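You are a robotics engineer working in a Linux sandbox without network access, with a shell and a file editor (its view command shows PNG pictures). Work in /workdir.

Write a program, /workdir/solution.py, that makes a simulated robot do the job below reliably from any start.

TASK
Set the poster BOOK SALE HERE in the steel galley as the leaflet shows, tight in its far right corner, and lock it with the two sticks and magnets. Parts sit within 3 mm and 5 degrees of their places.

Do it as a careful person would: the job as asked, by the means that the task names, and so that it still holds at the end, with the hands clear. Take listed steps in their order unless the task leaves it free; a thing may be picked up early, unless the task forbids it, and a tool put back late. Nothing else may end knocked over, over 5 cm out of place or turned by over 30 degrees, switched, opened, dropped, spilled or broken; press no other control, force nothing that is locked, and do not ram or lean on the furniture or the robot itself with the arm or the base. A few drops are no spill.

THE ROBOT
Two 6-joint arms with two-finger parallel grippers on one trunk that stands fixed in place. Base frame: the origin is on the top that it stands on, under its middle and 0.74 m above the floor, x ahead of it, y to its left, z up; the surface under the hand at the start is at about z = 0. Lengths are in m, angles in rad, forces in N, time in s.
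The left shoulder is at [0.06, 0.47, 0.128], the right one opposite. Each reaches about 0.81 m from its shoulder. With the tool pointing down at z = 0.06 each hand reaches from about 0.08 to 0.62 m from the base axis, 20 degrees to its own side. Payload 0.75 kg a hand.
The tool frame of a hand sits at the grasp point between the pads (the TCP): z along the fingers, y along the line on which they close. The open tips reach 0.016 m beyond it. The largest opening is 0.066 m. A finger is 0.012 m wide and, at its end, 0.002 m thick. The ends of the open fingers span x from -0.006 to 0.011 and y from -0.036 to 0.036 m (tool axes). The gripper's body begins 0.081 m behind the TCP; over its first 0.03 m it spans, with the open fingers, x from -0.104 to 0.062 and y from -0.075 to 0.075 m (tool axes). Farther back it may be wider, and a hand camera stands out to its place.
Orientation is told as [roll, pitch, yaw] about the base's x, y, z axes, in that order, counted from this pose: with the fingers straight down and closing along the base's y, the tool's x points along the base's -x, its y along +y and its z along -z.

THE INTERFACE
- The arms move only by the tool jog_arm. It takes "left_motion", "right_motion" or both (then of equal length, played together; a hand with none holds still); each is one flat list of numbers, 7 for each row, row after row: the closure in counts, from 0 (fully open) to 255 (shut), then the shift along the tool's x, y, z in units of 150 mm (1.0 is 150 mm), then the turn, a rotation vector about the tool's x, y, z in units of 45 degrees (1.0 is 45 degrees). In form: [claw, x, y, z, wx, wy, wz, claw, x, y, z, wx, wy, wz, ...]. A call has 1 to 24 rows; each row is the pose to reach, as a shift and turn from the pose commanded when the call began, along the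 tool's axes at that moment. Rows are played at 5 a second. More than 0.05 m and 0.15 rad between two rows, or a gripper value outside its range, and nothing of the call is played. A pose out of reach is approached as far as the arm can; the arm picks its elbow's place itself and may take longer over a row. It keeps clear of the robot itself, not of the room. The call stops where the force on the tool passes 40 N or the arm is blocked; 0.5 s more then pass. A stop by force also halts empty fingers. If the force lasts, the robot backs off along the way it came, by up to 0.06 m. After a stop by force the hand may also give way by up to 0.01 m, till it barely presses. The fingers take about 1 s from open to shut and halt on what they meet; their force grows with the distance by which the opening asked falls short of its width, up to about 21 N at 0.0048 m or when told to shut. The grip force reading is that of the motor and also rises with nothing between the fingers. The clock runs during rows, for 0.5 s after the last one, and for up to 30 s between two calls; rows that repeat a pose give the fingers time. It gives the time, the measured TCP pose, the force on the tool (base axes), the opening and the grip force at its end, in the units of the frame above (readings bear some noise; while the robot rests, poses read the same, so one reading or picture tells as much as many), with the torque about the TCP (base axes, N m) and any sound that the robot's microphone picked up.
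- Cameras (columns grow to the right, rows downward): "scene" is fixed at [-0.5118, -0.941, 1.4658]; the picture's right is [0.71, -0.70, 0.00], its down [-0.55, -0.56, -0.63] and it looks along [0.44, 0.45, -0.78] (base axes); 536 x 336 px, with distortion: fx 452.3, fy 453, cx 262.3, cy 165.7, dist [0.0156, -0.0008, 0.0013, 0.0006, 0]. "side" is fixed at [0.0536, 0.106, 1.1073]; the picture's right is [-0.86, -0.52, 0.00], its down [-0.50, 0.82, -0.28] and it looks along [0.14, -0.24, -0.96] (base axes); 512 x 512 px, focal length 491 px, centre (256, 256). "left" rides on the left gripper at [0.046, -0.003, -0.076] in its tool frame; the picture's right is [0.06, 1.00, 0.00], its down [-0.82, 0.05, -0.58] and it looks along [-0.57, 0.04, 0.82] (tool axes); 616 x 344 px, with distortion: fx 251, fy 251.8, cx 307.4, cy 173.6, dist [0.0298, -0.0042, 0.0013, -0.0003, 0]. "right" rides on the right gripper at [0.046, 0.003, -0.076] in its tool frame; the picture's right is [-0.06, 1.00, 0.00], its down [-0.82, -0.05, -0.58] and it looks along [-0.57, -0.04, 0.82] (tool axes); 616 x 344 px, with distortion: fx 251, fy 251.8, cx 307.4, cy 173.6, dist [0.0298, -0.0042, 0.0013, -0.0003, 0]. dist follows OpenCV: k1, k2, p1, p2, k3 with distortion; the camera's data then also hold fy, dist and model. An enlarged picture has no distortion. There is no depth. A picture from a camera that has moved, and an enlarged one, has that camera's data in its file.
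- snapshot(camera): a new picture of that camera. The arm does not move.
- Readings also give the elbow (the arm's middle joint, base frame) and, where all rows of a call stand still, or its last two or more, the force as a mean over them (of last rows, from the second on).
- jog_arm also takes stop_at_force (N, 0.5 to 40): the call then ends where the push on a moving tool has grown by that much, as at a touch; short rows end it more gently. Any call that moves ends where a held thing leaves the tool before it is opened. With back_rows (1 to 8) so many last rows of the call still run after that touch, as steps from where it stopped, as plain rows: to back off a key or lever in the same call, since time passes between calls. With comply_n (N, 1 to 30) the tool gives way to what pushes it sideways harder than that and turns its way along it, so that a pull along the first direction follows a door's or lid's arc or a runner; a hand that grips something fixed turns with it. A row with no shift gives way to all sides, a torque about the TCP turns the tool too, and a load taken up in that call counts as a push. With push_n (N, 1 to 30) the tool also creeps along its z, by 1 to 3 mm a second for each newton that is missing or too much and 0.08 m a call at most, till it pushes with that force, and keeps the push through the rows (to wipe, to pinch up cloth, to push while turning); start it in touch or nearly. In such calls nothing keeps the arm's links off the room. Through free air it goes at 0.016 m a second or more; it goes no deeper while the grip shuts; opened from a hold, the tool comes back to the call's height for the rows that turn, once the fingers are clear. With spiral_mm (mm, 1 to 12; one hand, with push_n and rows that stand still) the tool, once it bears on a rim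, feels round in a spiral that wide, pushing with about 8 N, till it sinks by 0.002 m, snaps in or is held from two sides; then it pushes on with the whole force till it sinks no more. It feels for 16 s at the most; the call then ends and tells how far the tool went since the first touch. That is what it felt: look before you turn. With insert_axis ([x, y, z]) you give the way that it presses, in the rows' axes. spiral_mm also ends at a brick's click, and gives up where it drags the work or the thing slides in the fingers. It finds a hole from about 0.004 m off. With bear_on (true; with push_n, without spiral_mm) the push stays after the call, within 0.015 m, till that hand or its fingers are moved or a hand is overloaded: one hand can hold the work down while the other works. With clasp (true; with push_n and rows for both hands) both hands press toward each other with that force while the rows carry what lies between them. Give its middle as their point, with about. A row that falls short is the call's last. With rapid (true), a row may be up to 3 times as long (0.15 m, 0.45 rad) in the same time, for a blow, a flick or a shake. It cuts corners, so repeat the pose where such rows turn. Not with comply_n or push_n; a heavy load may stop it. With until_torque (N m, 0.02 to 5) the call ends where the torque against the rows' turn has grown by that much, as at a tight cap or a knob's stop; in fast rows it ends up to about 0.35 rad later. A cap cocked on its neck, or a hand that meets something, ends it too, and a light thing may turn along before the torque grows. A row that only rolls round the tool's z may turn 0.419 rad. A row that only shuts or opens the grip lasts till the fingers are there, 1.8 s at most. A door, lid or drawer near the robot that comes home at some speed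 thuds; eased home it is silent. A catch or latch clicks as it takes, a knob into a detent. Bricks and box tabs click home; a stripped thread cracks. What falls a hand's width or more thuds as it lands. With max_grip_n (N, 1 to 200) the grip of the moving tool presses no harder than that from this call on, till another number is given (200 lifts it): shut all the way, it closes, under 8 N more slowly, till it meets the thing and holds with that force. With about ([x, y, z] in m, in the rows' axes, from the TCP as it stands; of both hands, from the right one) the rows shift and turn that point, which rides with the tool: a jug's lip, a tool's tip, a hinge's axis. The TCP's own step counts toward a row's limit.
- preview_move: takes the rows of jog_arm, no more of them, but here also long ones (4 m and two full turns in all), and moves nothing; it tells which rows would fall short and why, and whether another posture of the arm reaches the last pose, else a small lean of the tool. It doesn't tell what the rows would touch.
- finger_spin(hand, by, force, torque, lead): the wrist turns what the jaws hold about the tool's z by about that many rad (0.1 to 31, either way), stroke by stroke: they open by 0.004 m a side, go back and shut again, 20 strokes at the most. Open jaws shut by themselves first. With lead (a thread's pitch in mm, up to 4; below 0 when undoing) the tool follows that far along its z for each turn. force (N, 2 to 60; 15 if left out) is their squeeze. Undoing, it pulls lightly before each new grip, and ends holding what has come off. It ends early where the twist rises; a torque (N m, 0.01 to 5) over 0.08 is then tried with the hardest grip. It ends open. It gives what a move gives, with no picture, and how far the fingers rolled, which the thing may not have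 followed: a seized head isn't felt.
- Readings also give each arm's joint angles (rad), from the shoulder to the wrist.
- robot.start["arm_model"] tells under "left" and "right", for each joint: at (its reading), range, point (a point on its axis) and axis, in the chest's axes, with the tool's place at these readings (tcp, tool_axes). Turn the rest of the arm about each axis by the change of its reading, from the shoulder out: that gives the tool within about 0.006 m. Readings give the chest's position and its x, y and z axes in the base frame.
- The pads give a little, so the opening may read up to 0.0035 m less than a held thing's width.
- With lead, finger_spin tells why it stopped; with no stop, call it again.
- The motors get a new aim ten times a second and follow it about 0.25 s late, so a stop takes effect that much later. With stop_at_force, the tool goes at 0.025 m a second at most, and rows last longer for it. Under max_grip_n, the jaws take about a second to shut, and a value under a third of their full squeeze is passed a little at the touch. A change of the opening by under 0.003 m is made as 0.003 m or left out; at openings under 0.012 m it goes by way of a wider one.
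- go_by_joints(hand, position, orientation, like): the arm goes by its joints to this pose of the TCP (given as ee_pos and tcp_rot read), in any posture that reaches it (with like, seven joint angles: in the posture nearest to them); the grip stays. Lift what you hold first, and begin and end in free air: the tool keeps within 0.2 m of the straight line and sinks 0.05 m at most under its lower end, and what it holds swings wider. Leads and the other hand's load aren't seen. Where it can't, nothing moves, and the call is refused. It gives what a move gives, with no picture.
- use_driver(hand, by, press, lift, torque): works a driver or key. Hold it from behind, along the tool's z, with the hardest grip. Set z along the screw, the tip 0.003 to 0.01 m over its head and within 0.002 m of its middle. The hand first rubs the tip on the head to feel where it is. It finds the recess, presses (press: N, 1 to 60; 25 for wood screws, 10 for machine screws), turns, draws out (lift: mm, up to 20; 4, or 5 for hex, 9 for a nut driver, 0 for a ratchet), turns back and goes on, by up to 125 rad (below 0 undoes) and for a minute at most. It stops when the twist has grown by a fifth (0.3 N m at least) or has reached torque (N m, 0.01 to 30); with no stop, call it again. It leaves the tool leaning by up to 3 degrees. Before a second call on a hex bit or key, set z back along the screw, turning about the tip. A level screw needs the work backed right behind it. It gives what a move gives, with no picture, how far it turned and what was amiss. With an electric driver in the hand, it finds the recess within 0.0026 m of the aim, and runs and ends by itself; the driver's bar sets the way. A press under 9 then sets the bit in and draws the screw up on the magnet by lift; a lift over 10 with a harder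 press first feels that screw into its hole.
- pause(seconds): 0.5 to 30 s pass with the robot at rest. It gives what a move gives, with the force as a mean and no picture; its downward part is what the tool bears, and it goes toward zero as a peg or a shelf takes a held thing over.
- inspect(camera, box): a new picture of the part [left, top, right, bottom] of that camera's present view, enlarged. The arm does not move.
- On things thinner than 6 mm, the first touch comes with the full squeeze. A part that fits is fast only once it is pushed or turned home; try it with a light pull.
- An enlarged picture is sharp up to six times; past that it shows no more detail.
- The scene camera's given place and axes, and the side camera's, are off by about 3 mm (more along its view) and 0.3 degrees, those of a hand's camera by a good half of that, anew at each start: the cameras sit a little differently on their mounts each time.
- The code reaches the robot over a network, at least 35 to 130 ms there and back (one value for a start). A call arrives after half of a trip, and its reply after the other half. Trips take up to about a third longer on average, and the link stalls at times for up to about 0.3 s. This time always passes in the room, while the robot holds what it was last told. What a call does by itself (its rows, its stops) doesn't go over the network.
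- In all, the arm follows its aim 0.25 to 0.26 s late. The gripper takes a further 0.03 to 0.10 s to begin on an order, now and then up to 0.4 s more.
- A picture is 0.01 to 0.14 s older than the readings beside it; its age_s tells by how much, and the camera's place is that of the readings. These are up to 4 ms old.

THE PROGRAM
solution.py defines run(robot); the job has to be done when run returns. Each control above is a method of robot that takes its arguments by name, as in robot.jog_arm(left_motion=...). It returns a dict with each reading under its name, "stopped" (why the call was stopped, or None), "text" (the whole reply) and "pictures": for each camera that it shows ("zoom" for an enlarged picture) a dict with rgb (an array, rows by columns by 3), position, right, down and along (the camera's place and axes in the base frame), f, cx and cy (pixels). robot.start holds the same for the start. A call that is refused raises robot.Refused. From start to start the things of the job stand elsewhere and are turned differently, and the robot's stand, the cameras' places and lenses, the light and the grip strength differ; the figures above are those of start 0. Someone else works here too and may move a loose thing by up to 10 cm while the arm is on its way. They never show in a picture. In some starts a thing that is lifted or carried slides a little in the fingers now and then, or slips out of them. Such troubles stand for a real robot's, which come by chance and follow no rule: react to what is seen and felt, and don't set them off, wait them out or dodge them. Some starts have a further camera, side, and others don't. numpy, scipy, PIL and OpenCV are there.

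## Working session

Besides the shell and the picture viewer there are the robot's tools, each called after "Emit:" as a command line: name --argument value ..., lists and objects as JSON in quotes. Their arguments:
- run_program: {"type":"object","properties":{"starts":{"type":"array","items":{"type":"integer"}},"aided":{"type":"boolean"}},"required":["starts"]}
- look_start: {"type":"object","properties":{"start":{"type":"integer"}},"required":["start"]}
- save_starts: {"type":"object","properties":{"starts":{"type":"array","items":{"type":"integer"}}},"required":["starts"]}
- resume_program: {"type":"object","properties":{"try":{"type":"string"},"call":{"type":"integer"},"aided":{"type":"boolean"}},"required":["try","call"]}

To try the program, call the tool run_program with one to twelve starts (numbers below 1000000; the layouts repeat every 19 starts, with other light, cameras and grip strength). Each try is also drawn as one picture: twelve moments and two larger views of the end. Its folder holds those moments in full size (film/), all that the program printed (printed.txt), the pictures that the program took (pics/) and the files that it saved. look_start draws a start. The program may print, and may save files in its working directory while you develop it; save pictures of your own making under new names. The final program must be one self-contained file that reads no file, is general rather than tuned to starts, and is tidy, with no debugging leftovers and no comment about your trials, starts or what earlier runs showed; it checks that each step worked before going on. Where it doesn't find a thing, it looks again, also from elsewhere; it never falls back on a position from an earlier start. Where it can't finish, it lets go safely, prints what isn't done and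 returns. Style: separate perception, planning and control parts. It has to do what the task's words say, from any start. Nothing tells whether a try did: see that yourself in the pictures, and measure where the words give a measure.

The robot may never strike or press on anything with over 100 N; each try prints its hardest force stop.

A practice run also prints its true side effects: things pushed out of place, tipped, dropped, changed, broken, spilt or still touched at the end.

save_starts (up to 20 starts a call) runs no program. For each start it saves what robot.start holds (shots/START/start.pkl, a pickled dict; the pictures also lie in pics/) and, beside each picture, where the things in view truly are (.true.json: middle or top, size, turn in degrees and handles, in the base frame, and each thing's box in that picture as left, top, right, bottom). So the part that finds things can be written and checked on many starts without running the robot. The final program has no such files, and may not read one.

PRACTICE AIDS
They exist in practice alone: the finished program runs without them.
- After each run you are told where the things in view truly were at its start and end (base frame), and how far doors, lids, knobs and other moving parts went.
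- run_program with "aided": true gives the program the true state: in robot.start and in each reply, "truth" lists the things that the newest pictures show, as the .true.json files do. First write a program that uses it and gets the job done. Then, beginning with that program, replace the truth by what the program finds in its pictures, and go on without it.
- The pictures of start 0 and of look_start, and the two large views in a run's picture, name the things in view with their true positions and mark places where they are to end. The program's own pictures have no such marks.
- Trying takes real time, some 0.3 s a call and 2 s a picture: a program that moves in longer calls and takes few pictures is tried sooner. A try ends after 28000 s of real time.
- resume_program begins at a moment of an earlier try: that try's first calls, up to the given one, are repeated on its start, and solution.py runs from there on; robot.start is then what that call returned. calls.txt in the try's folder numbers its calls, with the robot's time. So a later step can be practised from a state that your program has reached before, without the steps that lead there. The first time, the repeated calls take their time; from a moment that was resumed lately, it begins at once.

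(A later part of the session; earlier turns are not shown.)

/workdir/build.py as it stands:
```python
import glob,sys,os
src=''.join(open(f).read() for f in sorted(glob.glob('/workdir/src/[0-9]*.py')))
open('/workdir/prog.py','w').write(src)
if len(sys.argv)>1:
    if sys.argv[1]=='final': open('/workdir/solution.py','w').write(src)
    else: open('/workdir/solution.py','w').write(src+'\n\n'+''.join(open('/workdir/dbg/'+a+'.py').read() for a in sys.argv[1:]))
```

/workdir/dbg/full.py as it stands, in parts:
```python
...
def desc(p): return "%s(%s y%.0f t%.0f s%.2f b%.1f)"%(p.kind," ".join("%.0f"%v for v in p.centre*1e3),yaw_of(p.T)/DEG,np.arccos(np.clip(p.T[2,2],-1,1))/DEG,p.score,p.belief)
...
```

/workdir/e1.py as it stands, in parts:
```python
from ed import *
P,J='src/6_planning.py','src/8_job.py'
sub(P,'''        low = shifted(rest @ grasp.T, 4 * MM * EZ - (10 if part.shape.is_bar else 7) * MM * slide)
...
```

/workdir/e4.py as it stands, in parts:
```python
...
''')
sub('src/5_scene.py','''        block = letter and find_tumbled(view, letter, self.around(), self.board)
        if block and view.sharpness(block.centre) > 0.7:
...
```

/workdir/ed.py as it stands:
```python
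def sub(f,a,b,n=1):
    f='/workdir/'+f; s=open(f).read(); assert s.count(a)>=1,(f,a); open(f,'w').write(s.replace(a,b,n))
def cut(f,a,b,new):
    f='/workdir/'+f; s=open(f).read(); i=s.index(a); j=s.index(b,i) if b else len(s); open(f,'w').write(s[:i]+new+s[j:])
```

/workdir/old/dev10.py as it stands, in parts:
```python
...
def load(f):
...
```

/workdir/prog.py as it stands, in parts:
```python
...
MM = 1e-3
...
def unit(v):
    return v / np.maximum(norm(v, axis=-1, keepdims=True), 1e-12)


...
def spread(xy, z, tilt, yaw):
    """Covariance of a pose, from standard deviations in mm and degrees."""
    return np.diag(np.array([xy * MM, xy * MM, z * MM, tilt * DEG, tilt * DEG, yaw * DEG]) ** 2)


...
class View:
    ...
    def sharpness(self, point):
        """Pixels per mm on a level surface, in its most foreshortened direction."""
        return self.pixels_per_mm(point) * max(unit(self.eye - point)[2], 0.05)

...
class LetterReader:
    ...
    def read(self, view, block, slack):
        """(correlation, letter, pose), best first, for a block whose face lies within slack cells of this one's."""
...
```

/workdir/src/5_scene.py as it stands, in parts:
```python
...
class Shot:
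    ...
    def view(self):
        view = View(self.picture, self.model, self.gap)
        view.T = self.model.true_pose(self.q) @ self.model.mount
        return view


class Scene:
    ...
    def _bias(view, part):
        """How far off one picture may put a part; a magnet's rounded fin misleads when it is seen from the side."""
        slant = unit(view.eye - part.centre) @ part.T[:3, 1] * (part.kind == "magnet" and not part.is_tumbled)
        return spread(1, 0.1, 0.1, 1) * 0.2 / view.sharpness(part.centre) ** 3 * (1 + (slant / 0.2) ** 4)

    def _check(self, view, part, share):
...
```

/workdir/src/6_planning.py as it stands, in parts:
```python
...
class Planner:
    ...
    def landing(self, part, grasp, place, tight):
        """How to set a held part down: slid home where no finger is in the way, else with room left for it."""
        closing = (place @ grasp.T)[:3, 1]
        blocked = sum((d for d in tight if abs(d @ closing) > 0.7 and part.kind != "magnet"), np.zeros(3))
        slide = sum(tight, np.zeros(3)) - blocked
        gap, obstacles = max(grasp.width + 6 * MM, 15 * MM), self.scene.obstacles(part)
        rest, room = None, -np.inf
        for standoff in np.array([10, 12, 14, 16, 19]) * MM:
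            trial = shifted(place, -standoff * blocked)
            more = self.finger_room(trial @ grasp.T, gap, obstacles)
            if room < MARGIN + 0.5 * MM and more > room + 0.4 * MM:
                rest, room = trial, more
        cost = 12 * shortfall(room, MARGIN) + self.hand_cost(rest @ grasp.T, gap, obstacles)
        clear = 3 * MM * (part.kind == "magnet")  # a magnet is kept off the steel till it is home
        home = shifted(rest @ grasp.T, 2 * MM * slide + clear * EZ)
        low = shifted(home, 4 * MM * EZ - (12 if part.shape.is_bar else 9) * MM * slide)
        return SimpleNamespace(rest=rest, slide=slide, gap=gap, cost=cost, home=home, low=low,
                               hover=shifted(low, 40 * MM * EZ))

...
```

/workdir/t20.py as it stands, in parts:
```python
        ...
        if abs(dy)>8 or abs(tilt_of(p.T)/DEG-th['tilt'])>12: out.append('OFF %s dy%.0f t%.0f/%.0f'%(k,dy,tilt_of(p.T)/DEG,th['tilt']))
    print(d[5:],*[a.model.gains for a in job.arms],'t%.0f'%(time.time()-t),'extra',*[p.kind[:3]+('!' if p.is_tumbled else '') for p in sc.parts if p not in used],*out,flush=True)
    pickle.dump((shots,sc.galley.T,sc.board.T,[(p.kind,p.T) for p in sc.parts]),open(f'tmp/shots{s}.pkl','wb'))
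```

```bash
cd /workdir; while pgrep -f t29.py >/dev/null; do sleep 3; done; cat tmp/r1.txt tmp/r2.txt; cat > t34.py <<'E'
import pickle,numpy as np,sys
np.set_printoptions(precision=2,suppress=True,linewidth=200)
for fs in (('tmp/m1.pkl','tmp/m2.pkl'),('tmp/m1n.pkl','tmp/m2n.pkl')):
    R=sum((pickle.load(open(f,'rb')) for f in fs),[]); G={}
    for r in R: G.setdefault((r['k'],r['run'][5:],r['ep'],r['who'][0]),[]).append(r)
    for ax in (0,1):
        X=[];Y=[]
        for g in G.values():
            if len(g)<3: continue
            s=lambda r: 1 if ax==0 or r['k']=='side' else 1
            x=np.array([r['dir'][ax] for r in g]); y=np.array([r['e'][ax] for r in g]); X+=list(x-x.mean()); Y+=list(y-y.mean())
        X,Y=np.array(X),np.array(Y); print(ax,'slope %.2f sd %.2f'%(X@Y/(X@X),Y.std()),'score %.2f'%np.mean([r['score'] for r in R]))
for k in ('foot','side'):
    seen=set()
    for first in (True,False):
        out=[]
        for key in sorted(G):
            if key[0]==k and (key[2]==min(q[2] for q in G if q[:2]==key[:2]))==first: out.append((key[3],np.median([r['e'][0] for r in G[key]]),np.median([r['e'][1] for r in G[key]])))
        print(k,'first' if first else 'again',*['%s%.1f/%.1f'%o for o in out],'mean %.2f sd %.2f'%(np.mean([o[1] for o in out]),np.std([o[1] for o in out])))
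E
python t34.py
```

```text
0 slope -2.87 sd 0.73 score 0.78
1 slope -3.75 sd 1.27 score 0.78
0 slope -0.05 sd 0.17 score 0.81
1 slope -0.43 sd 0.34 score 0.81
foot first l-1.3/0.0 l-0.6/0.1 r-1.5/3.0 r3.3/-0.1 r2.9/-0.2 r-5.0/0.4 r-0.5/0.5 r2.7/1.3 r1.7/-0.1 l2.3/0.4 l1.4/0.3 r0.1/0.1 l-0.2/0.1 r-1.3/0.4 l0.3/0.2 l-1.1/0.1 r1.1/0.3 r1.2/0.4 r2.2/-0.0 l-0.1/0.4 r0.7/0.5 r2.7/0.0 r0.4/0.2 r3.6/0.1 mean 0.62 sd 1.92
foot again r7.0/-0.0 r2.0/0.1 r0.9/0.3 r0.2/0.3 r0.1/0.4 r-0.1/0.3 r-0.9/0.1 r1.0/0.3 r-0.9/0.3 r2.2/0.1 r-0.5/0.2 mean 1.00 sd 2.14
side first l1.8/-0.0 l-0.6/-0.1 l1.9/0.7 l1.8/-0.1 l0.3/0.4 l1.5/-0.1 l-0.7/-0.1 l-1.0/-0.1 l-0.0/-0.1 r2.2/0.2 l3.7/-0.1 l2.5/-0.2 l1.5/-0.2 l3.4/-0.1 l0.7/0.0 l2.6/-0.0 l3.3/0.0 l-0.3/-0.1 l-0.5/0.1 l-1.0/2.8 l0.3/-0.0 l2.0/-0.1 l3.0/-0.0 l1.9/-0.1 mean 1.26 sd 1.45
side again l-0.6/-0.0 l-1.6/-0.1 l0.2/-0.0 l1.1/-0.0 l0.2/-0.1 l1.6/-0.0 l1.7/0.2 l0.6/-0.0 mean 0.40 sd 1.05
```

```bash
cd /workdir; python - <<'E'
from ed import *
sub('src/5_scene.py','''        """How far off one picture may put a part; a magnet's rounded fin misleads when it is seen from the side."""
        slant = unit(view.eye - part.centre) @ part.T[:3, 1] * (part.kind == "magnet" and not part.is_tumbled)
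        return spread(1, 0.1, 0.1, 1) * 0.2 / view.sharpness(part.centre) ** 3 * (1 + (slant / 0.2) ** 4)
''','''        """How far off one picture may put a part."""
        return spread(1, 0.1, 0.1, 1) * 0.2 / view.sharpness(part.centre) ** 3
''')
sub('src/6_planning.py','clear = 3 * MM * (part.kind','clear = 2.5 * MM * (part.kind')
s=open('t20.py').read().replace("*[p.kind[:3]+('!' if p.is_tumbled else '') for p in sc.parts if p not in used]","*[desc(p) if p.kind=='magnet' else p.kind for p in sc.parts if p not in used]").replace("*[a.model.gains for a in job.arms],","")
open('t20.py','w').write(s)
E
python build.py; (timeout 560 python t20.py runs/020_* > tmp/r1.txt 2>&1 &) ; sleep 3; timeout 560 python t20.py runs/024_* > tmp/r2.txt 2>&1; while pgrep -f t20.py >/dev/null; do sleep 3; done; cat tmp/r1.txt tmp/r2.txt | sed 's/ b0.0//g; s/magnet//g'; for d in runs/020_* runs/024_*; do echo $d $(grep " galley " $d/log.txt | grep -o "magnet([^)]*)" | sed 's/ b0.0//g; s/magnet//g'); done
```

```text
020_start84 t32 extra F P (399 -298 24 y57 t0 s0.97) (460 370 24 y-134 t0 s0.92)
020_start88 t29 extra F P (396 -353 24 y14 t1 s0.76) (447 386 20 y-99 t97 s0.82)
020_start89 t26 extra P F (432 361 23 y90 t1 s0.81) (474 -354 24 y71 t0 s0.63)
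020_start90 t19 extra P (387 365 26 y76 t19 s0.79) F (380 -456 25 y172 t8 s0.84)
020_start91 t36 extra P F (482 278 24 y145 t0 s0.83) (464 -420 24 y60 t0 s0.72)
020_start92 t27 extra P F (366 -437 24 y146 t0 s0.94) (528 206 20 y-25 t17 s0.78)
020_start93 t30 extra P (512 290 24 y71 t1 s0.92) F (477 -285 24 y88 t0 s0.62)
020_start94 t23 extra P (389 268 24 y62 t0 s0.74) F (467 -462 25 y46 t15 s0.76)
020_start95 t37 extra P (365 278 24 y-172 t0 s0.91) F (373 -437 24 y-77 t0 s0.62)
020_start96 t21 extra P (502 296 24 y139 t0 s0.73) F (387 -486 10 y-168 t115 s0.84)
020_start97 t22 extra F P (380 -340 23 y-48 t2 s0.83) (446 406 24 y2 t1 s0.93)
020_start98 t31 extra P (474 263 24 y-166 t0 s0.71) F (383 -425 24 y-4 t0 s0.82) OFF side stick dy0 t90/0
024_start100 t32 extra P F (453 -294 24 y103 t0 s0.71) (480 409 24 y-17 t1 s0.89)
024_start101 t24 extra P (454 346 24 y-153 t0 s0.94) F (438 -431 24 y48 t0 s0.92)
024_start102 t27 extra P F L (450 -306 24 y118 t0 s0.83) (377 446 24 y-134 t0 s0.89) MISS E [ 0.37 -0.3   0.02]
024_start103 t24 extra F P (398 -299 24 y57 t0 s0.82) L (460 368 24 y-134 t0 s0.90)
024_start104 t30 extra P (393 254 24 y97 t0 s0.79) F (419 -396 24 y121 t0 s0.78)
024_start105 t24 extra P F (404 -432 22 y-92 t1 s0.68) (500 291 26 y-82 t7 s0.78)
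024_start106 t30 extra F P (355 -417 20 y79 t17 s0.77) (442 411 24 y-14 t0 s0.95)
024_start107 t26 extra F P (398 -350 24 y14 t0 s0.76) (456 388 25 y-97 t3 s0.89)
024_start108 t28 extra P F (430 362 23 y90 t1 s0.79) (471 -352 25 y72 t5 s0.87)
024_start109 t23 extra P (387 365 26 y76 t19 s0.82) F (381 -456 24 y171 t5 s0.81)
024_start110 t33 extra P (484 275 24 y145 t0 s0.77) F (464 -422 24 y59 t0 s0.73)
024_start99 t19 extra P (378 262 24 y103 t0 s0.95) F (388 -352 24 y-62 t0 s0.84)
runs/020_start84 (460 371 23 y47 t0 s0.96) (400 -297 23 y-123 t0 s0.97)
runs/020_start88 (457 388 23 y82 t0 s0.89) (397 -353 23 y13 t1 s0.82)
runs/020_start89 (433 364 24 y90 t1 s0.89) (475 -354 24 y72 t3 s0.90)
runs/020_start90 (386 365 26 y76 t19 s0.78) (382 -455 23 y173 t0 s0.85)
runs/020_start91 (483 279 23 y145 t0 s0.84) (464 -420 23 y60 t0 s0.83)
runs/020_start92 (368 -437 23 y146 t0 s0.93) (529 206 20 y-25 t17 s0.81)
runs/020_start93 (515 295 23 y72 t0 s0.94) (478 -285 23 y87 t0 s0.69)
runs/020_start94 (390 269 23 y61 t0 s0.79) (466 -459 24 y43 t10 s0.61)
runs/020_start95 (366 278 23 y-172 t0 s0.94) (374 -437 23 y103 t0 s0.72)
runs/020_start96 (504 296 24 y140 t1 s0.72) (387 -487 9 y-168 t113 s0.85)
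runs/020_start97 (447 406 23 y-178 t0 s0.95) (380 -340 23 y132 t1 s0.87)
runs/020_start98 (475 264 23 y-166 t0 s0.71) (384 -424 23 y176 t0 s0.83)
runs/024_start100 (453 -294 23 y-77 t0 s0.84) (481 409 24 y-17 t1 s0.92)
runs/024_start101 (455 348 23 y-153 t0 s0.94) (438 -431 23 y49 t0 s0.90)
runs/024_start102 (451 -307 23 y118 t0 s0.86) (378 446 23 y-134 t0 s0.88)
runs/024_start103 (398 -298 23 y57 t0 s0.85) (461 369 23 y-134 t0 s0.93)
runs/024_start104 (393 253 23 y97 t0 s0.87) (419 -395 23 y121 t0 s0.80)
runs/024_start105 (501 291 23 y99 t2 s0.83) (405 -433 22 y88 t3 s0.75)
runs/024_start106 (355 -417 20 y79 t17 s0.77) (442 411 23 y-13 t0 s0.94)
runs/024_start107 (399 -350 23 y14 t0 s0.82) (456 388 26 y-97 t3 s0.90)
runs/024_start108 (430 366 23 y90 t0 s0.78) (472 -352 24 y73 t4 s0.88)
runs/024_start109 (387 364 27 y77 t20 s0.77) (382 -456 23 y173 t3 s0.82)
runs/024_start110 (485 276 23 y145 t0 s0.77) (465 -423 22 y60 t6 s0.89)
runs/024_start99 (379 261 23 y103 t0 s0.96) (390 -353 23 y-62 t0 s0.87)
```

```bash
cd /workdir; ls; wc -l src/*.py; diff -r src old/src_ctx11b; ls runs | tail -15
```

```text
act.py
ba.py
base.py
build.py
c1.py
c2.py
dbg
dev1.py
dv.py
e1.py
e2.py
e3.py
e4.py
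ed.py
ev.sh
fc.py
fm.py
kin.py
lg.sh
mag.txt
mg.py
mg2.py
mj.py
mk.py
old
pics
prog.py
runs
see.py
shots
solution.py
src
st.py
start0
t1.py
t10.py
t11.py
t12.py
t13.py
t14.py
t15.py
t16.py
t17.py
t2.py
t20.py
t21.py
t22.py
t23.py
t24.py
t25.py
t26.py
t27.py
t28.py
t29.py
t3.py
t30.py
t31.py
t32.py
t33.py
t34.py
t4.py
t5.py
t6.py
t7.py
t8.py
t9.py
tmp
tools.py
   183 src/1_geometry.py
    44 src/2_glyphs.py
   181 src/3_shapes.py
   538 src/4_vision.py
   379 src/5_scene.py
   521 src/6_planning.py
   198 src/7_control.py
   431 src/8_job.py
  2475 total
diff -r src/3_shapes.py old/src_ctx11b/3_shapes.py
96,99c96,99
< SHAPES["magnet"] = Shape(RED, [((-20, -11, -11.2), (20, 11, 0)), ((-14.6, -3.6, 0), (14.6, 3.6, 15))],
<                          has_edge=lambda point, axis: abs(point[0]) > 15 or abs(point[1]) > 4 or point[2] > 2,
<                          sole=((-20, -11, -15), (20, 11, -11.2)))
< SHAPES["magnet"].ups = unit(np.array([EZ, EY, -EY, EX, -EX, (0, 15, -7), (0, -15, -7)]))
---
> SHAPES["magnet"] = Shape(RED, [((-20, -11, -12), (20, 11, -2)), ((-14.5, -3.7, -2), (14.5, 3.7, 13.6))],
>                          has_edge=lambda point, axis: abs(point[0]) > 15 or abs(point[1]) > 4 or point[2] > 0,
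>                          sole=((-20, -11, -14), (20, 11, -12)))
> SHAPES["magnet"].ups = unit(np.array([EZ, EY, -EY, EX, -EX, (0, 16, -7), (0, -16, -7)]))
diff -r src/5_scene.py old/src_ctx11b/5_scene.py
138,139c138,140
<         """How far off one picture may put a part."""
<         return spread(1, 0.1, 0.1, 1) * 0.2 / view.sharpness(part.centre) ** 3
---
>         """How far off one picture may put a part; a magnet's rounded fin misleads when it is seen from the side."""
>         slant = unit(view.eye - part.centre) @ part.T[:3, 1] * (part.kind == "magnet" and not part.is_tumbled)
>         return spread(1, 0.1, 0.1, 1) * 0.2 / view.sharpness(part.centre) ** 3 * (1 + (slant / 0.2) ** 4)
diff -r src/6_planning.py old/src_ctx11b/6_planning.py
345c345
<         clear = 2.5 * MM * (part.kind == "magnet")  # a magnet is kept off the steel till it is home
---
>         clear = 3 * MM * (part.kind == "magnet")  # a magnet is kept off the steel till it is home
023_start18
023_start37
023_start6
024_start100
024_start101
024_start102
024_start103
024_start104
024_start105
024_start106
024_start107
024_start108
024_start109
024_start110
024_start99
```

```bash
cd /workdir; cat src/1_geometry.py src/2_glyphs.py src/3_shapes.py
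```

```text
"""Sets the poster BOOK SALE HERE in the galley and locks it with the sticks and magnets.

Perception fits models of the galley and the parts to the hand cameras' pictures. Planning picks
grasps, routes and pushes. Control drives the soft arms. The job ties them together: it looks, does
the first step of the leaflet that is not yet right, and looks again.

Poses are 4 x 4 matrices in the base frame; lengths are in m, tables of sizes in mm.
"""
import heapq
import itertools
import re
from collections import Counter
from dataclasses import dataclass
from types import SimpleNamespace

import cv2
import numpy as np
from scipy.linalg import block_diag
from scipy.spatial.transform import Rotation

cv2.setNumThreads(1)

# ======================================================================================
# Geometry
# ======================================================================================

MM = 1e-3
DEG = np.pi / 180
EX, EY, EZ = np.eye(3)
TOOL_DOWN = np.diag([-1.0, 1.0, -1.0])
norm = np.linalg.norm


def expm(w):
    return cv2.Rodrigues(np.asarray(w, float))[0]


def logm(R):
    return Rotation.from_matrix(R).as_rotvec()


def unit(v):
    return v / np.maximum(norm(v, axis=-1, keepdims=True), 1e-12)


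def orthonormal(R):
    u, _, v = np.linalg.svd(R)
    return u @ v


def frame(R=np.eye(3), p=(0, 0, 0)):
    T = np.eye(4)
    T[:3, :3], T[:3, 3] = R, p
    return T


def planar(p, yaw):
    return frame(expm(yaw * EZ), p)


def inv(T):
    return frame(T[:3, :3].T, -T[:3, :3].T @ T[:3, 3])


def apply(T, points):
    return np.asarray(points) @ T[:3, :3].T + T[:3, 3]


def shifted(T, shift):
    return frame(T[:3, :3], T[:3, 3] + shift)


def moved(T, change):
    """T shifted by change[:3] and turned about its own origin by change[3:]."""
    return frame(expm(change[3:]) @ T[:3, :3], T[:3, 3] + change[:3])


def offset(A, B):
    """The change that moves B onto A."""
    return np.r_[A[:3, 3] - B[:3, 3], logm(A[:3, :3] @ B[:3, :3].T)]


def turn_about(axis, a, b):
    """The angle about the axis that turns a toward b."""
    return np.arctan2(np.linalg.det([axis, a, b]), a @ b - (a @ axis) * (b @ axis))


def turn_toward(a, b, angle=np.pi):
    """The least rotation that turns direction a onto b, or by that angle toward it."""
    axis = np.cross(a, b)
    return expm(min(np.arctan2(norm(axis), a @ b), angle) * (unit(axis) if norm(axis) > 1e-9 else EX))


def spread(xy, z, tilt, yaw):
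    """Covariance of a pose, from standard deviations in mm and degrees."""
    return np.diag(np.array([xy * MM, xy * MM, z * MM, tilt * DEG, tilt * DEG, yaw * DEG]) ** 2)


def box_corners(box):
    return np.array(list(itertools.product(*np.transpose(box))))


def box_surface(box, step):
    ticks = [np.linspace(lo, hi, int(np.ceil((hi - lo) / step)) + 1) for lo, hi in np.transpose(box)]
    points = np.array(list(itertools.product(*ticks)))
    return points[((points == box[0]) | (points == box[1])).any(1)]


class ArmModel:
    """An arm's kinematics, with what has been learnt of how its true pose differs from its readings."""

    JOINTS = [0, 1, 3, 4, 5, 6]

    def __init__(self, hand, start):
        model = start["arm_model"][hand]
        chest = frame(orthonormal(np.transpose(start["chest axes"])), start["chest position"])
        self.hand = hand
        self.side = 1 if hand == "left" else -1
        self.zero = np.array(model["at"])[self.JOINTS]
        self.limits = np.array(model["range"])[self.JOINTS]
        self.points = apply(chest, np.array(model["point"])[self.JOINTS])
        self.axes = unit(np.array(model["axis"])[self.JOINTS]) @ chest[:3, :3].T
        self.tool = chest @ frame(orthonormal(np.transpose(model["tool_axes"])), model["tcp"])
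        self.wrist = apply(inv(self.tool), self.points[4])
        self.shoulder = self.points[1]
        self.errors = np.zeros(12)  # of each joint's reading: offsets, then gains
        self.local_fix = np.eye(4)  # what the latest picture added to that
        self.read_mount = self.mount = None  # the camera in the tool frame: as given, as measured
        self.gains = np.ones(3)  # these take the colour cast out of that camera's pictures

    def chain(self, q):
        """The tool's pose, and each joint's axis and a point on it."""
        T, axes, points = np.eye(4), [], []
        for axis, point, angle in zip(self.axes, self.points, q - self.zero):
            axes.append(T[:3, :3] @ axis)
            points.append(apply(T, point))
            R = expm(axis * angle)
            T = T @ frame(R, point - R @ point)
        return T @ self.tool, np.array(axes), np.array(points)

    def pose(self, q):
        return self.chain(q)[0]

    def jacobian(self, q, point):
        _, axes, points = self.chain(q)
        return np.vstack([np.cross(axes, point - points).T, axes.T])

    def stretch(self, T):
        return norm(apply(T, self.wrist) - self.shoulder)

    def solve(self, T):
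        """Joint angles for a pose, elbow up and wrist bent down; None if it is too far."""
        a, p = self.axes, self.points
        upper, fore = p[1] - p[2], p[4] - p[2]
        target = apply(T, self.wrist) - p[1]
        cosine = (upper @ upper + fore @ fore - target @ target) / (2 * norm(upper) * norm(fore))
        if abs(cosine) >= 1:
            return None
        d = np.zeros(6)
        d[0] = turn_about(a[0], p[4] - p[1], target)
        bend = turn_about(a[2], upper, fore)
        d[2] = np.sign(bend) * np.arccos(cosine) - bend
        waist, elbow = expm(a[0] * d[0]), expm(a[2] * d[2])
        d[1] = turn_about(a[1], elbow @ fore - upper, waist.T @ target)
        rest = (waist @ expm(a[1] * d[1]) @ elbow).T @ T[:3, :3] @ self.tool[:3, :3].T
        d[4] = np.arccos(np.clip(a[3] @ rest @ a[5], -1, 1)) - turn_about(a[4], a[3], a[5])
        pitch = expm(a[4] * d[4])
        d[3] = turn_about(a[3], pitch @ a[5], rest @ a[5])
        d[5] = turn_about(a[5], a[4], (expm(a[3] * d[3]) @ pitch).T @ rest @ a[4])
        return (self.zero + d + np.pi) % (2 * np.pi) - np.pi

    def true_angles(self, q):
        return q + self.errors[:6] + self.errors[6:] * (q - self.zero)

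    def true_pose(self, q):
        return self.local_fix @ self.pose(self.true_angles(q))

    def readings_for(self, T):
        """The joint readings at which the tool truly is at T, or None."""
        q = self.solve(inv(self.local_fix) @ T)
        if q is None:
            return None
        return self.zero + (q - self.zero - self.errors[:6]) / (1 + self.errors[6:])


# ======================================================================================
# Models of the things and of the hand
# ======================================================================================

# The raised letters seen from above, mirrored as type is: outline, then holes, as x,y in mm.
GLYPHS = {
    "A": "-7.4,-18.4 -5.0,-9.2 4.9,-9.2 7.3,-18.4 12.4,-18.4 2.9,18.4 -3.1,18.4 -12.4,-18.4 / -3.5,-3.0 "
         "-0.1,11.0 3.4,-3.0",
    "B": "-8.6,-16.4 -6.2,-17.6 -3.2,-18.4 7.0,-18.4 11.4,-18.2 12.2,-18.0 12.4,-3.8 12.2,18.2 9.8,18.4 "
         "0.8,18.4 -3.8,18.0 -7.4,16.6 -9.4,14.4 -10.6,10.8 -10.4,6.6 -9.4,4.0 -7.0,1.4 -7.0,0.8 -9.2,-0.6 "
         "-10.8,-2.2 -12.2,-5.8 -12.4,-9.0 -12.0,-11.0 -11.0,-13.6 / -4.2,5.0 -5.0,6.8 -5.0,9.2 -4.4,11.0 "
         "-3.4,12.0 -0.2,13.0 5.6,12.8 6.2,12.2 6.6,11.0 6.6,4.2 6.0,3.6 -1.0,3.6 -2.6,4.0 / -6.4,-9.6 "
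         "-6.8,-6.6 -5.8,-4.2 -4.8,-3.0 -2.2,-2.0 5.0,-2.2 6.4,-3.6 6.8,-8.2 6.6,-12.2 6.4,-12.6 3.4,-13.0 "
         "-2.6,-12.8 -5.2,-11.6",
    "E": "12.4,-18.4 12.4,18.4 -11.4,18.4 -11.4,12.6 6.1,12.6 6.1,3.1 -10.1,3.1 -10.1,-2.6 6.1,-2.6 6.1,-12.6 "
         "-12.3,-12.6 -12.3,-18.4",
    "F": "12.3,18.4 -12.3,18.4 -12.3,12.6 5.4,12.6 5.4,1.2 -11.7,1.2 -11.7,-4.7 5.4,-4.7 5.4,-18.4 12.3,-18.4",
    "H": "12.4,18.4 6.4,18.4 6.4,3.8 -6.4,3.8 -6.4,18.4 -12.4,18.4 -12.4,-18.4 -6.4,-18.4 -6.4,-2.6 6.4,-2.6 "
         "6.4,-18.4 12.4,-18.4",
    "K": "-5.8,-18.4 3.6,-2.0 7.0,-5.2 7.0,-18.4 12.4,-18.4 12.4,18.4 7.0,18.4 7.0,2.0 -5.1,18.4 -11.4,18.4 "
         "-0.4,2.8 -12.2,-18.4",
    "L": "12.4,-18.4 12.4,18.4 5.5,18.4 5.5,-12.5 -12.3,-12.5 -12.3,-18.4",
    "O": "1.6,-18.4 4.0,-17.8 6.4,-16.4 8.2,-14.8 10.0,-12.0 11.2,-9.2 12.2,-3.2 12.4,2.2 11.0,9.4 9.8,12.2 "
         "8.2,14.8 6.4,16.4 4.0,17.8 1.2,18.4 -1.6,18.4 -4.0,17.8 -6.4,16.4 -8.2,14.8 -10.0,12.0 -11.2,9.2 "
         "-12.2,3.2 -12.4,-2.2 -11.0,-9.4 -9.8,-12.2 -8.2,-14.8 -6.4,-16.4 -4.0,-17.8 -1.2,-18.4 / -0.6,-12.6 "
         "-3.4,-11.6 -5.8,-8.6 -7.0,-4.2 -7.4,0.8 -6.6,6.6 -5.0,10.0 -3.8,11.2 -2.0,12.2 0.6,12.6 3.4,11.6 "
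         "5.8,8.6 7.0,4.2 7.4,-0.8 6.6,-6.6 5.0,-10.0 3.8,-11.2 2.0,-12.2",
    "P": "12.0,-18.6 12.4,-17.6 12.4,18.0 11.4,18.4 -2.0,18.4 -4.8,18.0 -7.0,17.2 -8.8,16.0 -10.0,14.6 "
         "-11.4,12.4 -12.2,9.6 -12.4,5.6 -12.0,3.4 -10.4,-0.8 -8.0,-3.4 -4.6,-5.2 -2.4,-5.6 5.6,-5.6 6.0,-6.2 "
         "6.2,-18.2 7.6,-18.6 / -4.8,2.4 -6.0,4.8 -6.0,7.8 -5.6,9.4 -4.4,11.2 -2.8,12.0 -0.4,12.6 4.6,12.4 "
         "6.0,12.0 6.2,2.6 5.2,1.0 3.2,0.4 -1.2,0.4 -3.0,1.0",
    "R": "12.0,18.0 7.6,18.4 -2.2,18.2 -6.0,17.2 -7.4,16.4 -10.0,13.0 -10.8,10.4 -11.0,6.4 -10.6,4.0 -8.8,-0.2 "
         "-5.8,-2.8 -5.6,-4.0 -11.8,-17.8 -9.6,-18.2 -6.4,-18.2 -0.0,-4.8 0.4,-4.4 6.4,-4.2 6.8,-5.6 7.0,-17.8 "
         "8.0,-18.4 12.2,-18.0 12.2,16.4 / -4.4,3.0 -5.4,4.8 -5.6,7.4 -5.0,10.2 -3.8,11.6 -2.8,12.4 -1.2,12.8 "
         "3.6,12.8 6.6,12.2 7.0,5.4 6.8,2.8 6.2,1.6 3.8,1.4 -1.8,1.4 -3.6,2.2",
    "S": "-1.6,-18.4 4.4,-18.0 8.0,-16.2 9.6,-14.8 11.4,-11.8 12.2,-8.8 7.0,-7.6 6.6,-8.2 6.0,-9.8 4.2,-11.8 "
         "2.6,-12.6 0.2,-13.0 -2.0,-12.8 -3.8,-12.4 -5.0,-11.6 -6.2,-10.2 -6.4,-7.0 -6.2,-6.0 -5.0,-4.6 "
         "-2.8,-3.2 4.2,-1.2 7.6,0.4 9.4,2.4 10.8,5.6 10.8,11.0 9.0,14.8 7.2,16.6 5.8,17.4 3.2,18.2 0.4,18.4 "
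         "-4.4,18.0 -6.4,17.4 -8.0,16.4 -10.0,14.4 -11.6,10.2 -11.4,9.6 -6.2,8.8 -5.4,10.6 -4.2,12.0 -1.4,13.2 "
         "2.2,12.8 3.4,12.2 4.8,10.6 4.8,7.4 3.6,5.6 1.4,4.2 -5.8,2.2 -9.0,0.4 -10.8,-1.6 -12.2,-5.0 "
         "-12.2,-10.0 -11.4,-12.8 -10.4,-14.6 -9.0,-15.8 -7.0,-17.2 -4.4,-18.0",
}

# Materials, and their shares of red, green and blue.
TABLE, BOARD, WOOD, INK, STEEL, BLUE, YELLOW, RED, BROWN = range(9)
CHROMA = np.array([[.388, .342, .270], [.280, .383, .337], [.405, .349, .246], [.330, .337, .333], [.313, .338, .349],
                   [.200, .317, .483], [.464, .395, .141], [.630, .195, .175], [.445, .311, .244]])
WOODINESS = np.float32([1, 0, -0.6])  # weights of red, green and blue that tell wood from ink

SKIN = 2.5 * MM


def glyph_rings(letter):
    return [np.array([p.split(",") for p in ring.split()], float) for ring in GLYPHS[letter].split("/")]


def paint(rings, cell, half):
    """Filled rings as a square picture of 2 half + 1 cells; rows run along y."""
    size = 4 * (2 * half + 1)
    image = np.zeros((size, size), np.uint8)
    cv2.fillPoly(image, [((ring / cell * 4 + size / 2 - 0.5) * 16).round().astype(np.int32) for ring in rings], 255,
                 shift=4)
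    return cv2.resize(image, None, fx=0.25, fy=0.25, interpolation=cv2.INTER_AREA).astype(np.float32) / 255


class Shape:
    """A rigid thing made of boxes, with sample points along its edges.

    An edge sample is a point, the edge's direction and the normals of the two faces that meet there.
    The core is a set of points that lie SKIN deep under the surface; ups are the directions that can
    point up while it rests on level ground.
    """

    def __init__(self, material, boxes, letter=None, has_edge=lambda point, axis: True, sole=None):
        self.material, self.letter = material, letter
        self.boxes = self.solids = np.array(boxes, float) * MM
        self.faces = [(box, material) for box in self.boxes]
        self.ups = np.vstack([np.eye(3), -np.eye(3)])
        edges = [e for box in self.boxes for e in self._box_edges(box) if has_edge(e[0] / MM, e[1])]
        relief = []
        if letter:
            top = self.boxes[0, 1, 2]
            relief = [e for ring in glyph_rings(letter) for e in self._relief_edges(ring * MM, top, top + 3 * MM)]
            self.solids = self.boxes + [[0, 0, 0], [0, 0, 3 * MM]]
            self.stencil = paint(glyph_rings(letter), 0.25, 80) > 0.5
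        if sole:
            self.faces.append((np.array(sole) * MM, STEEL))
            self.solids = np.array([(self.faces[-1][0][0], self.boxes[0, 1]), *self.boxes[1:]])
        self.edges = np.array(edges + relief)
        self.is_ink = np.arange(len(self.edges)) >= len(edges)
        self.corners = np.vstack([box_corners(box) for box in self.solids])
        self.size = np.ptp(self.corners, axis=0)
        self.core = np.vstack([box_surface(box + [[SKIN], [-SKIN]], 6 * MM) for box in self.solids
                               if (box[1] - box[0]).min() > 2 * SKIN] or [self.corners])
        self.is_bar = len(boxes) == 1 and 0.1 < self.size[0] < 0.2

    def inked(self, xy):
        column, row = np.clip(xy / (0.25 * MM) + 80.5, 0, 160).astype(int)
        return self.stencil[row, column]

    @staticmethod
    def _box_edges(box):
        for a in range(3):
            b, c = (a + 1) % 3, (a + 2) % 3
            count = max(2, int((box[1, a] - box[0, a]) / (3 * MM)))
            count = min(count, 12 + count // 3)
            for i, j, share in itertools.product((0, 1), (0, 1), (np.arange(count) + 0.8) / (count + 0.6)):
                point = box[0] + share * (box[1] - box[0])
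                point[b], point[c] = box[i, b], box[j, c]
                yield point, np.eye(3)[a], (2 * i - 1) * np.eye(3)[b], (2 * j - 1) * np.eye(3)[c]

    @staticmethod
    def _relief_edges(ring, foot, top):
        ring = np.vstack([ring, ring[:1]])
        run = np.r_[0, np.cumsum(norm(np.diff(ring, axis=0), axis=1))]

        def at(s):
            return np.array([np.interp(s % run[-1], run, ring[:, 0]), np.interp(s % run[-1], run, ring[:, 1]), 0])

        for s in np.arange(MM, run[-1], 2 * MM):
            along = at(s + MM) - at(s - MM)
            if norm(along) > 1.93 * MM:
                outward = np.cross(unit(along), EZ)
                yield at(s) + foot * EZ, unit(along), -EZ, outward
                yield at(s) + top * EZ, unit(along), EZ, outward


def bar(material, length, width, height):
    half = np.array([length, width, height]) / 2
    return Shape(material, [(-half, half)])


# Parts have their origin in their middle and z up; a letter's top is toward y, and the fingers close along y.
SHAPES = {letter: Shape(WOOD, [((-15, -21, -11.5), (15, 21, 8.5))], letter) for letter in GLYPHS}
SHAPES["strip"] = bar(BROWN, 120, 8, 16)
SHAPES["side stick"] = bar(BLUE, 140, 20, 16)
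SHAPES["foot stick"] = bar(YELLOW, 118, 20, 16)
SHAPES["magnet"] = Shape(RED, [((-20, -11, -11.2), (20, 11, 0)), ((-14.6, -3.6, 0), (14.6, 3.6, 15))],
                         has_edge=lambda point, axis: abs(point[0]) > 15 or abs(point[1]) > 4 or point[2] > 2,
                         sole=((-20, -11, -15), (20, 11, -11.2)))
SHAPES["magnet"].ups = unit(np.array([EZ, EY, -EY, EX, -EX, (0, 15, -7), (0, -15, -7)]))

# The galley has its origin on its floor in the far right corner, the board in the middle of its top.
WIDTH, DEPTH, WALL, WALL_HEIGHT = 192, 212, 4, 16
BOARD_Z, FLOOR_Z = 9 * MM, 13 * MM


def galley_has_edge(point, axis):
    if point[2] > 0.1:
        return True
    return point[2] > -0.1 and axis[2] == 0 and point[0] < 0.1 and -0.1 < point[1] < WIDTH + 0.1


GALLEY = Shape(STEEL, [((0, -WALL, 0), (WALL, WIDTH + WALL, WALL_HEIGHT)), ((-DEPTH, -WALL, 0), (0, 0, WALL_HEIGHT)),
                       ((-DEPTH, WIDTH, 0), (0, WIDTH + WALL, WALL_HEIGHT)),
                       ((-DEPTH, -WALL, -4), (WALL, WIDTH + WALL, 0))], has_edge=galley_has_edge)
CHOCKS = Shape(WOOD, [((x, y, -4), (x + dx, y + dy, 2)) for x, y, dx, dy in (
    (WALL, -WALL - 8, 8, 34), (WALL, WIDTH + WALL - 26, 8, 34), (WALL - 26, -WALL - 8, 26, 8),
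    (WALL - 26, WIDTH + WALL, 26, 8), (-DEPTH - 8, -WALL - 8, 8, 34), (-DEPTH - 8, WIDTH + WALL - 26, 8, 34),
    (-DEPTH, -WALL - 8, 26, 8), (-DEPTH, WIDTH + WALL, 26, 8))])
BOARD_SHAPE = Shape(BOARD, [((-150, -421, -1), (150, 421, 0))], has_edge=lambda point, axis: point[2] > -0.1)
BOARD_FROM_GALLEY = frame(p=np.array([-79, WIDTH / 2, -4]) * MM)
LEAFLET_GAP, LEAFLET_LEAN = 20 * MM, 30 * DEG  # how far behind the board a leaflet stands, and how it leans back

# The hand, in the tool frame. A finger is three convex pieces, with y counted outward from its pad.
FULL_GAP = 66 * MM
FINGERTIP = np.array([3.3, 0, 16]) * MM
FINGER_SECTIONS = [((-1.7, 8.4), (0, 1.6), 16), ((-18.6, 21), (4.3, 23.5), -33), ((-23, 22.5), (5, 24.5), -39),
                   ((-27, 30), (5.5, 25.5), -47), ((-27, 30), (6, 26), -55), ((-20, 22), (6, 26), -62),
                   ((-20, 22), (6, 26), -73)]
FINGER_RINGS = np.array([[(x, y, z) for x in xs for y in ys] for xs, ys, z in FINGER_SECTIONS]) * MM
HAND_BOXES = np.array([((-25, -75, -111), (31, 75, -73)), ((-110, -28, -160), (0, 28, -81)),
                       ((30, -14, -100), (62, 14, -66)), ((-45, -45, -220), (45, 45, -111))]) * MM

# The robot's own fixed parts, as upright cylinders: x, y, radius, height.
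COLUMNS = np.array([(0, 0, 47, 90), (0, 0, 28, 1200), (60, 470, 110, 30), (60, -470, 110, 30),
                    (60, 470, 92, 260), (60, -470, 92, 260)]) * MM


def on_both_fingers(points, gap):
    return [(points + gap / 2 * EY) * [1, side, 1] for side in (1, -1)]


class Body:
    """A shape at a pose; cov is that pose's covariance."""

    def __init__(self, kind, T, cov=None, shape=None):
        self.kind, self.T, self.cov = kind, T, cov
        self.shape = shape or SHAPES[kind]
        self.score = 0.0  # the share of its edges that the latest picture showed where expected
        self.belief = 0.0  # the evidence for this pose against one that looks much the same
        self.sharpest = 0.0  # the sharpness of the best picture that has shown it

    @property
    def centre(self):
        return self.T[:3, 3]

    def corners(self):
        return apply(self.T, self.shape.corners)

    def distance(self, points):
        """The least distance from the points to the body, the galley's floor aside; below zero inside it."""
        local, least = apply(inv(self.T), points), np.inf
        for box in self.shape.solids[self.shape.solids[:, 1, 2] > 0 if self.kind == "galley" else ...]:
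            beyond = np.maximum(box[0] - local, local - box[1])
            least = (norm(np.maximum(beyond, 0), axis=1) + np.minimum(beyond.max(1), 0)).min(initial=least)
        return least

    @property
    def up(self):
        """Of the shape's directions that can point up, the one that most nearly does."""
        return self.shape.ups[(self.shape.ups @ self.T[2, :3]).argmax()]

    @property
    def is_tumbled(self):
        return self.up[2] < 0.9

    def squared(self):
        """The pose turned the least so that the body rests on one of its faces."""
        return frame(turn_toward(self.T[:3, :3] @ self.up, EZ) @ self.T[:3, :3], self.centre)

    def adopt(self, other):
        self.T, self.cov, self.score = other.T, other.cov, other.score
```

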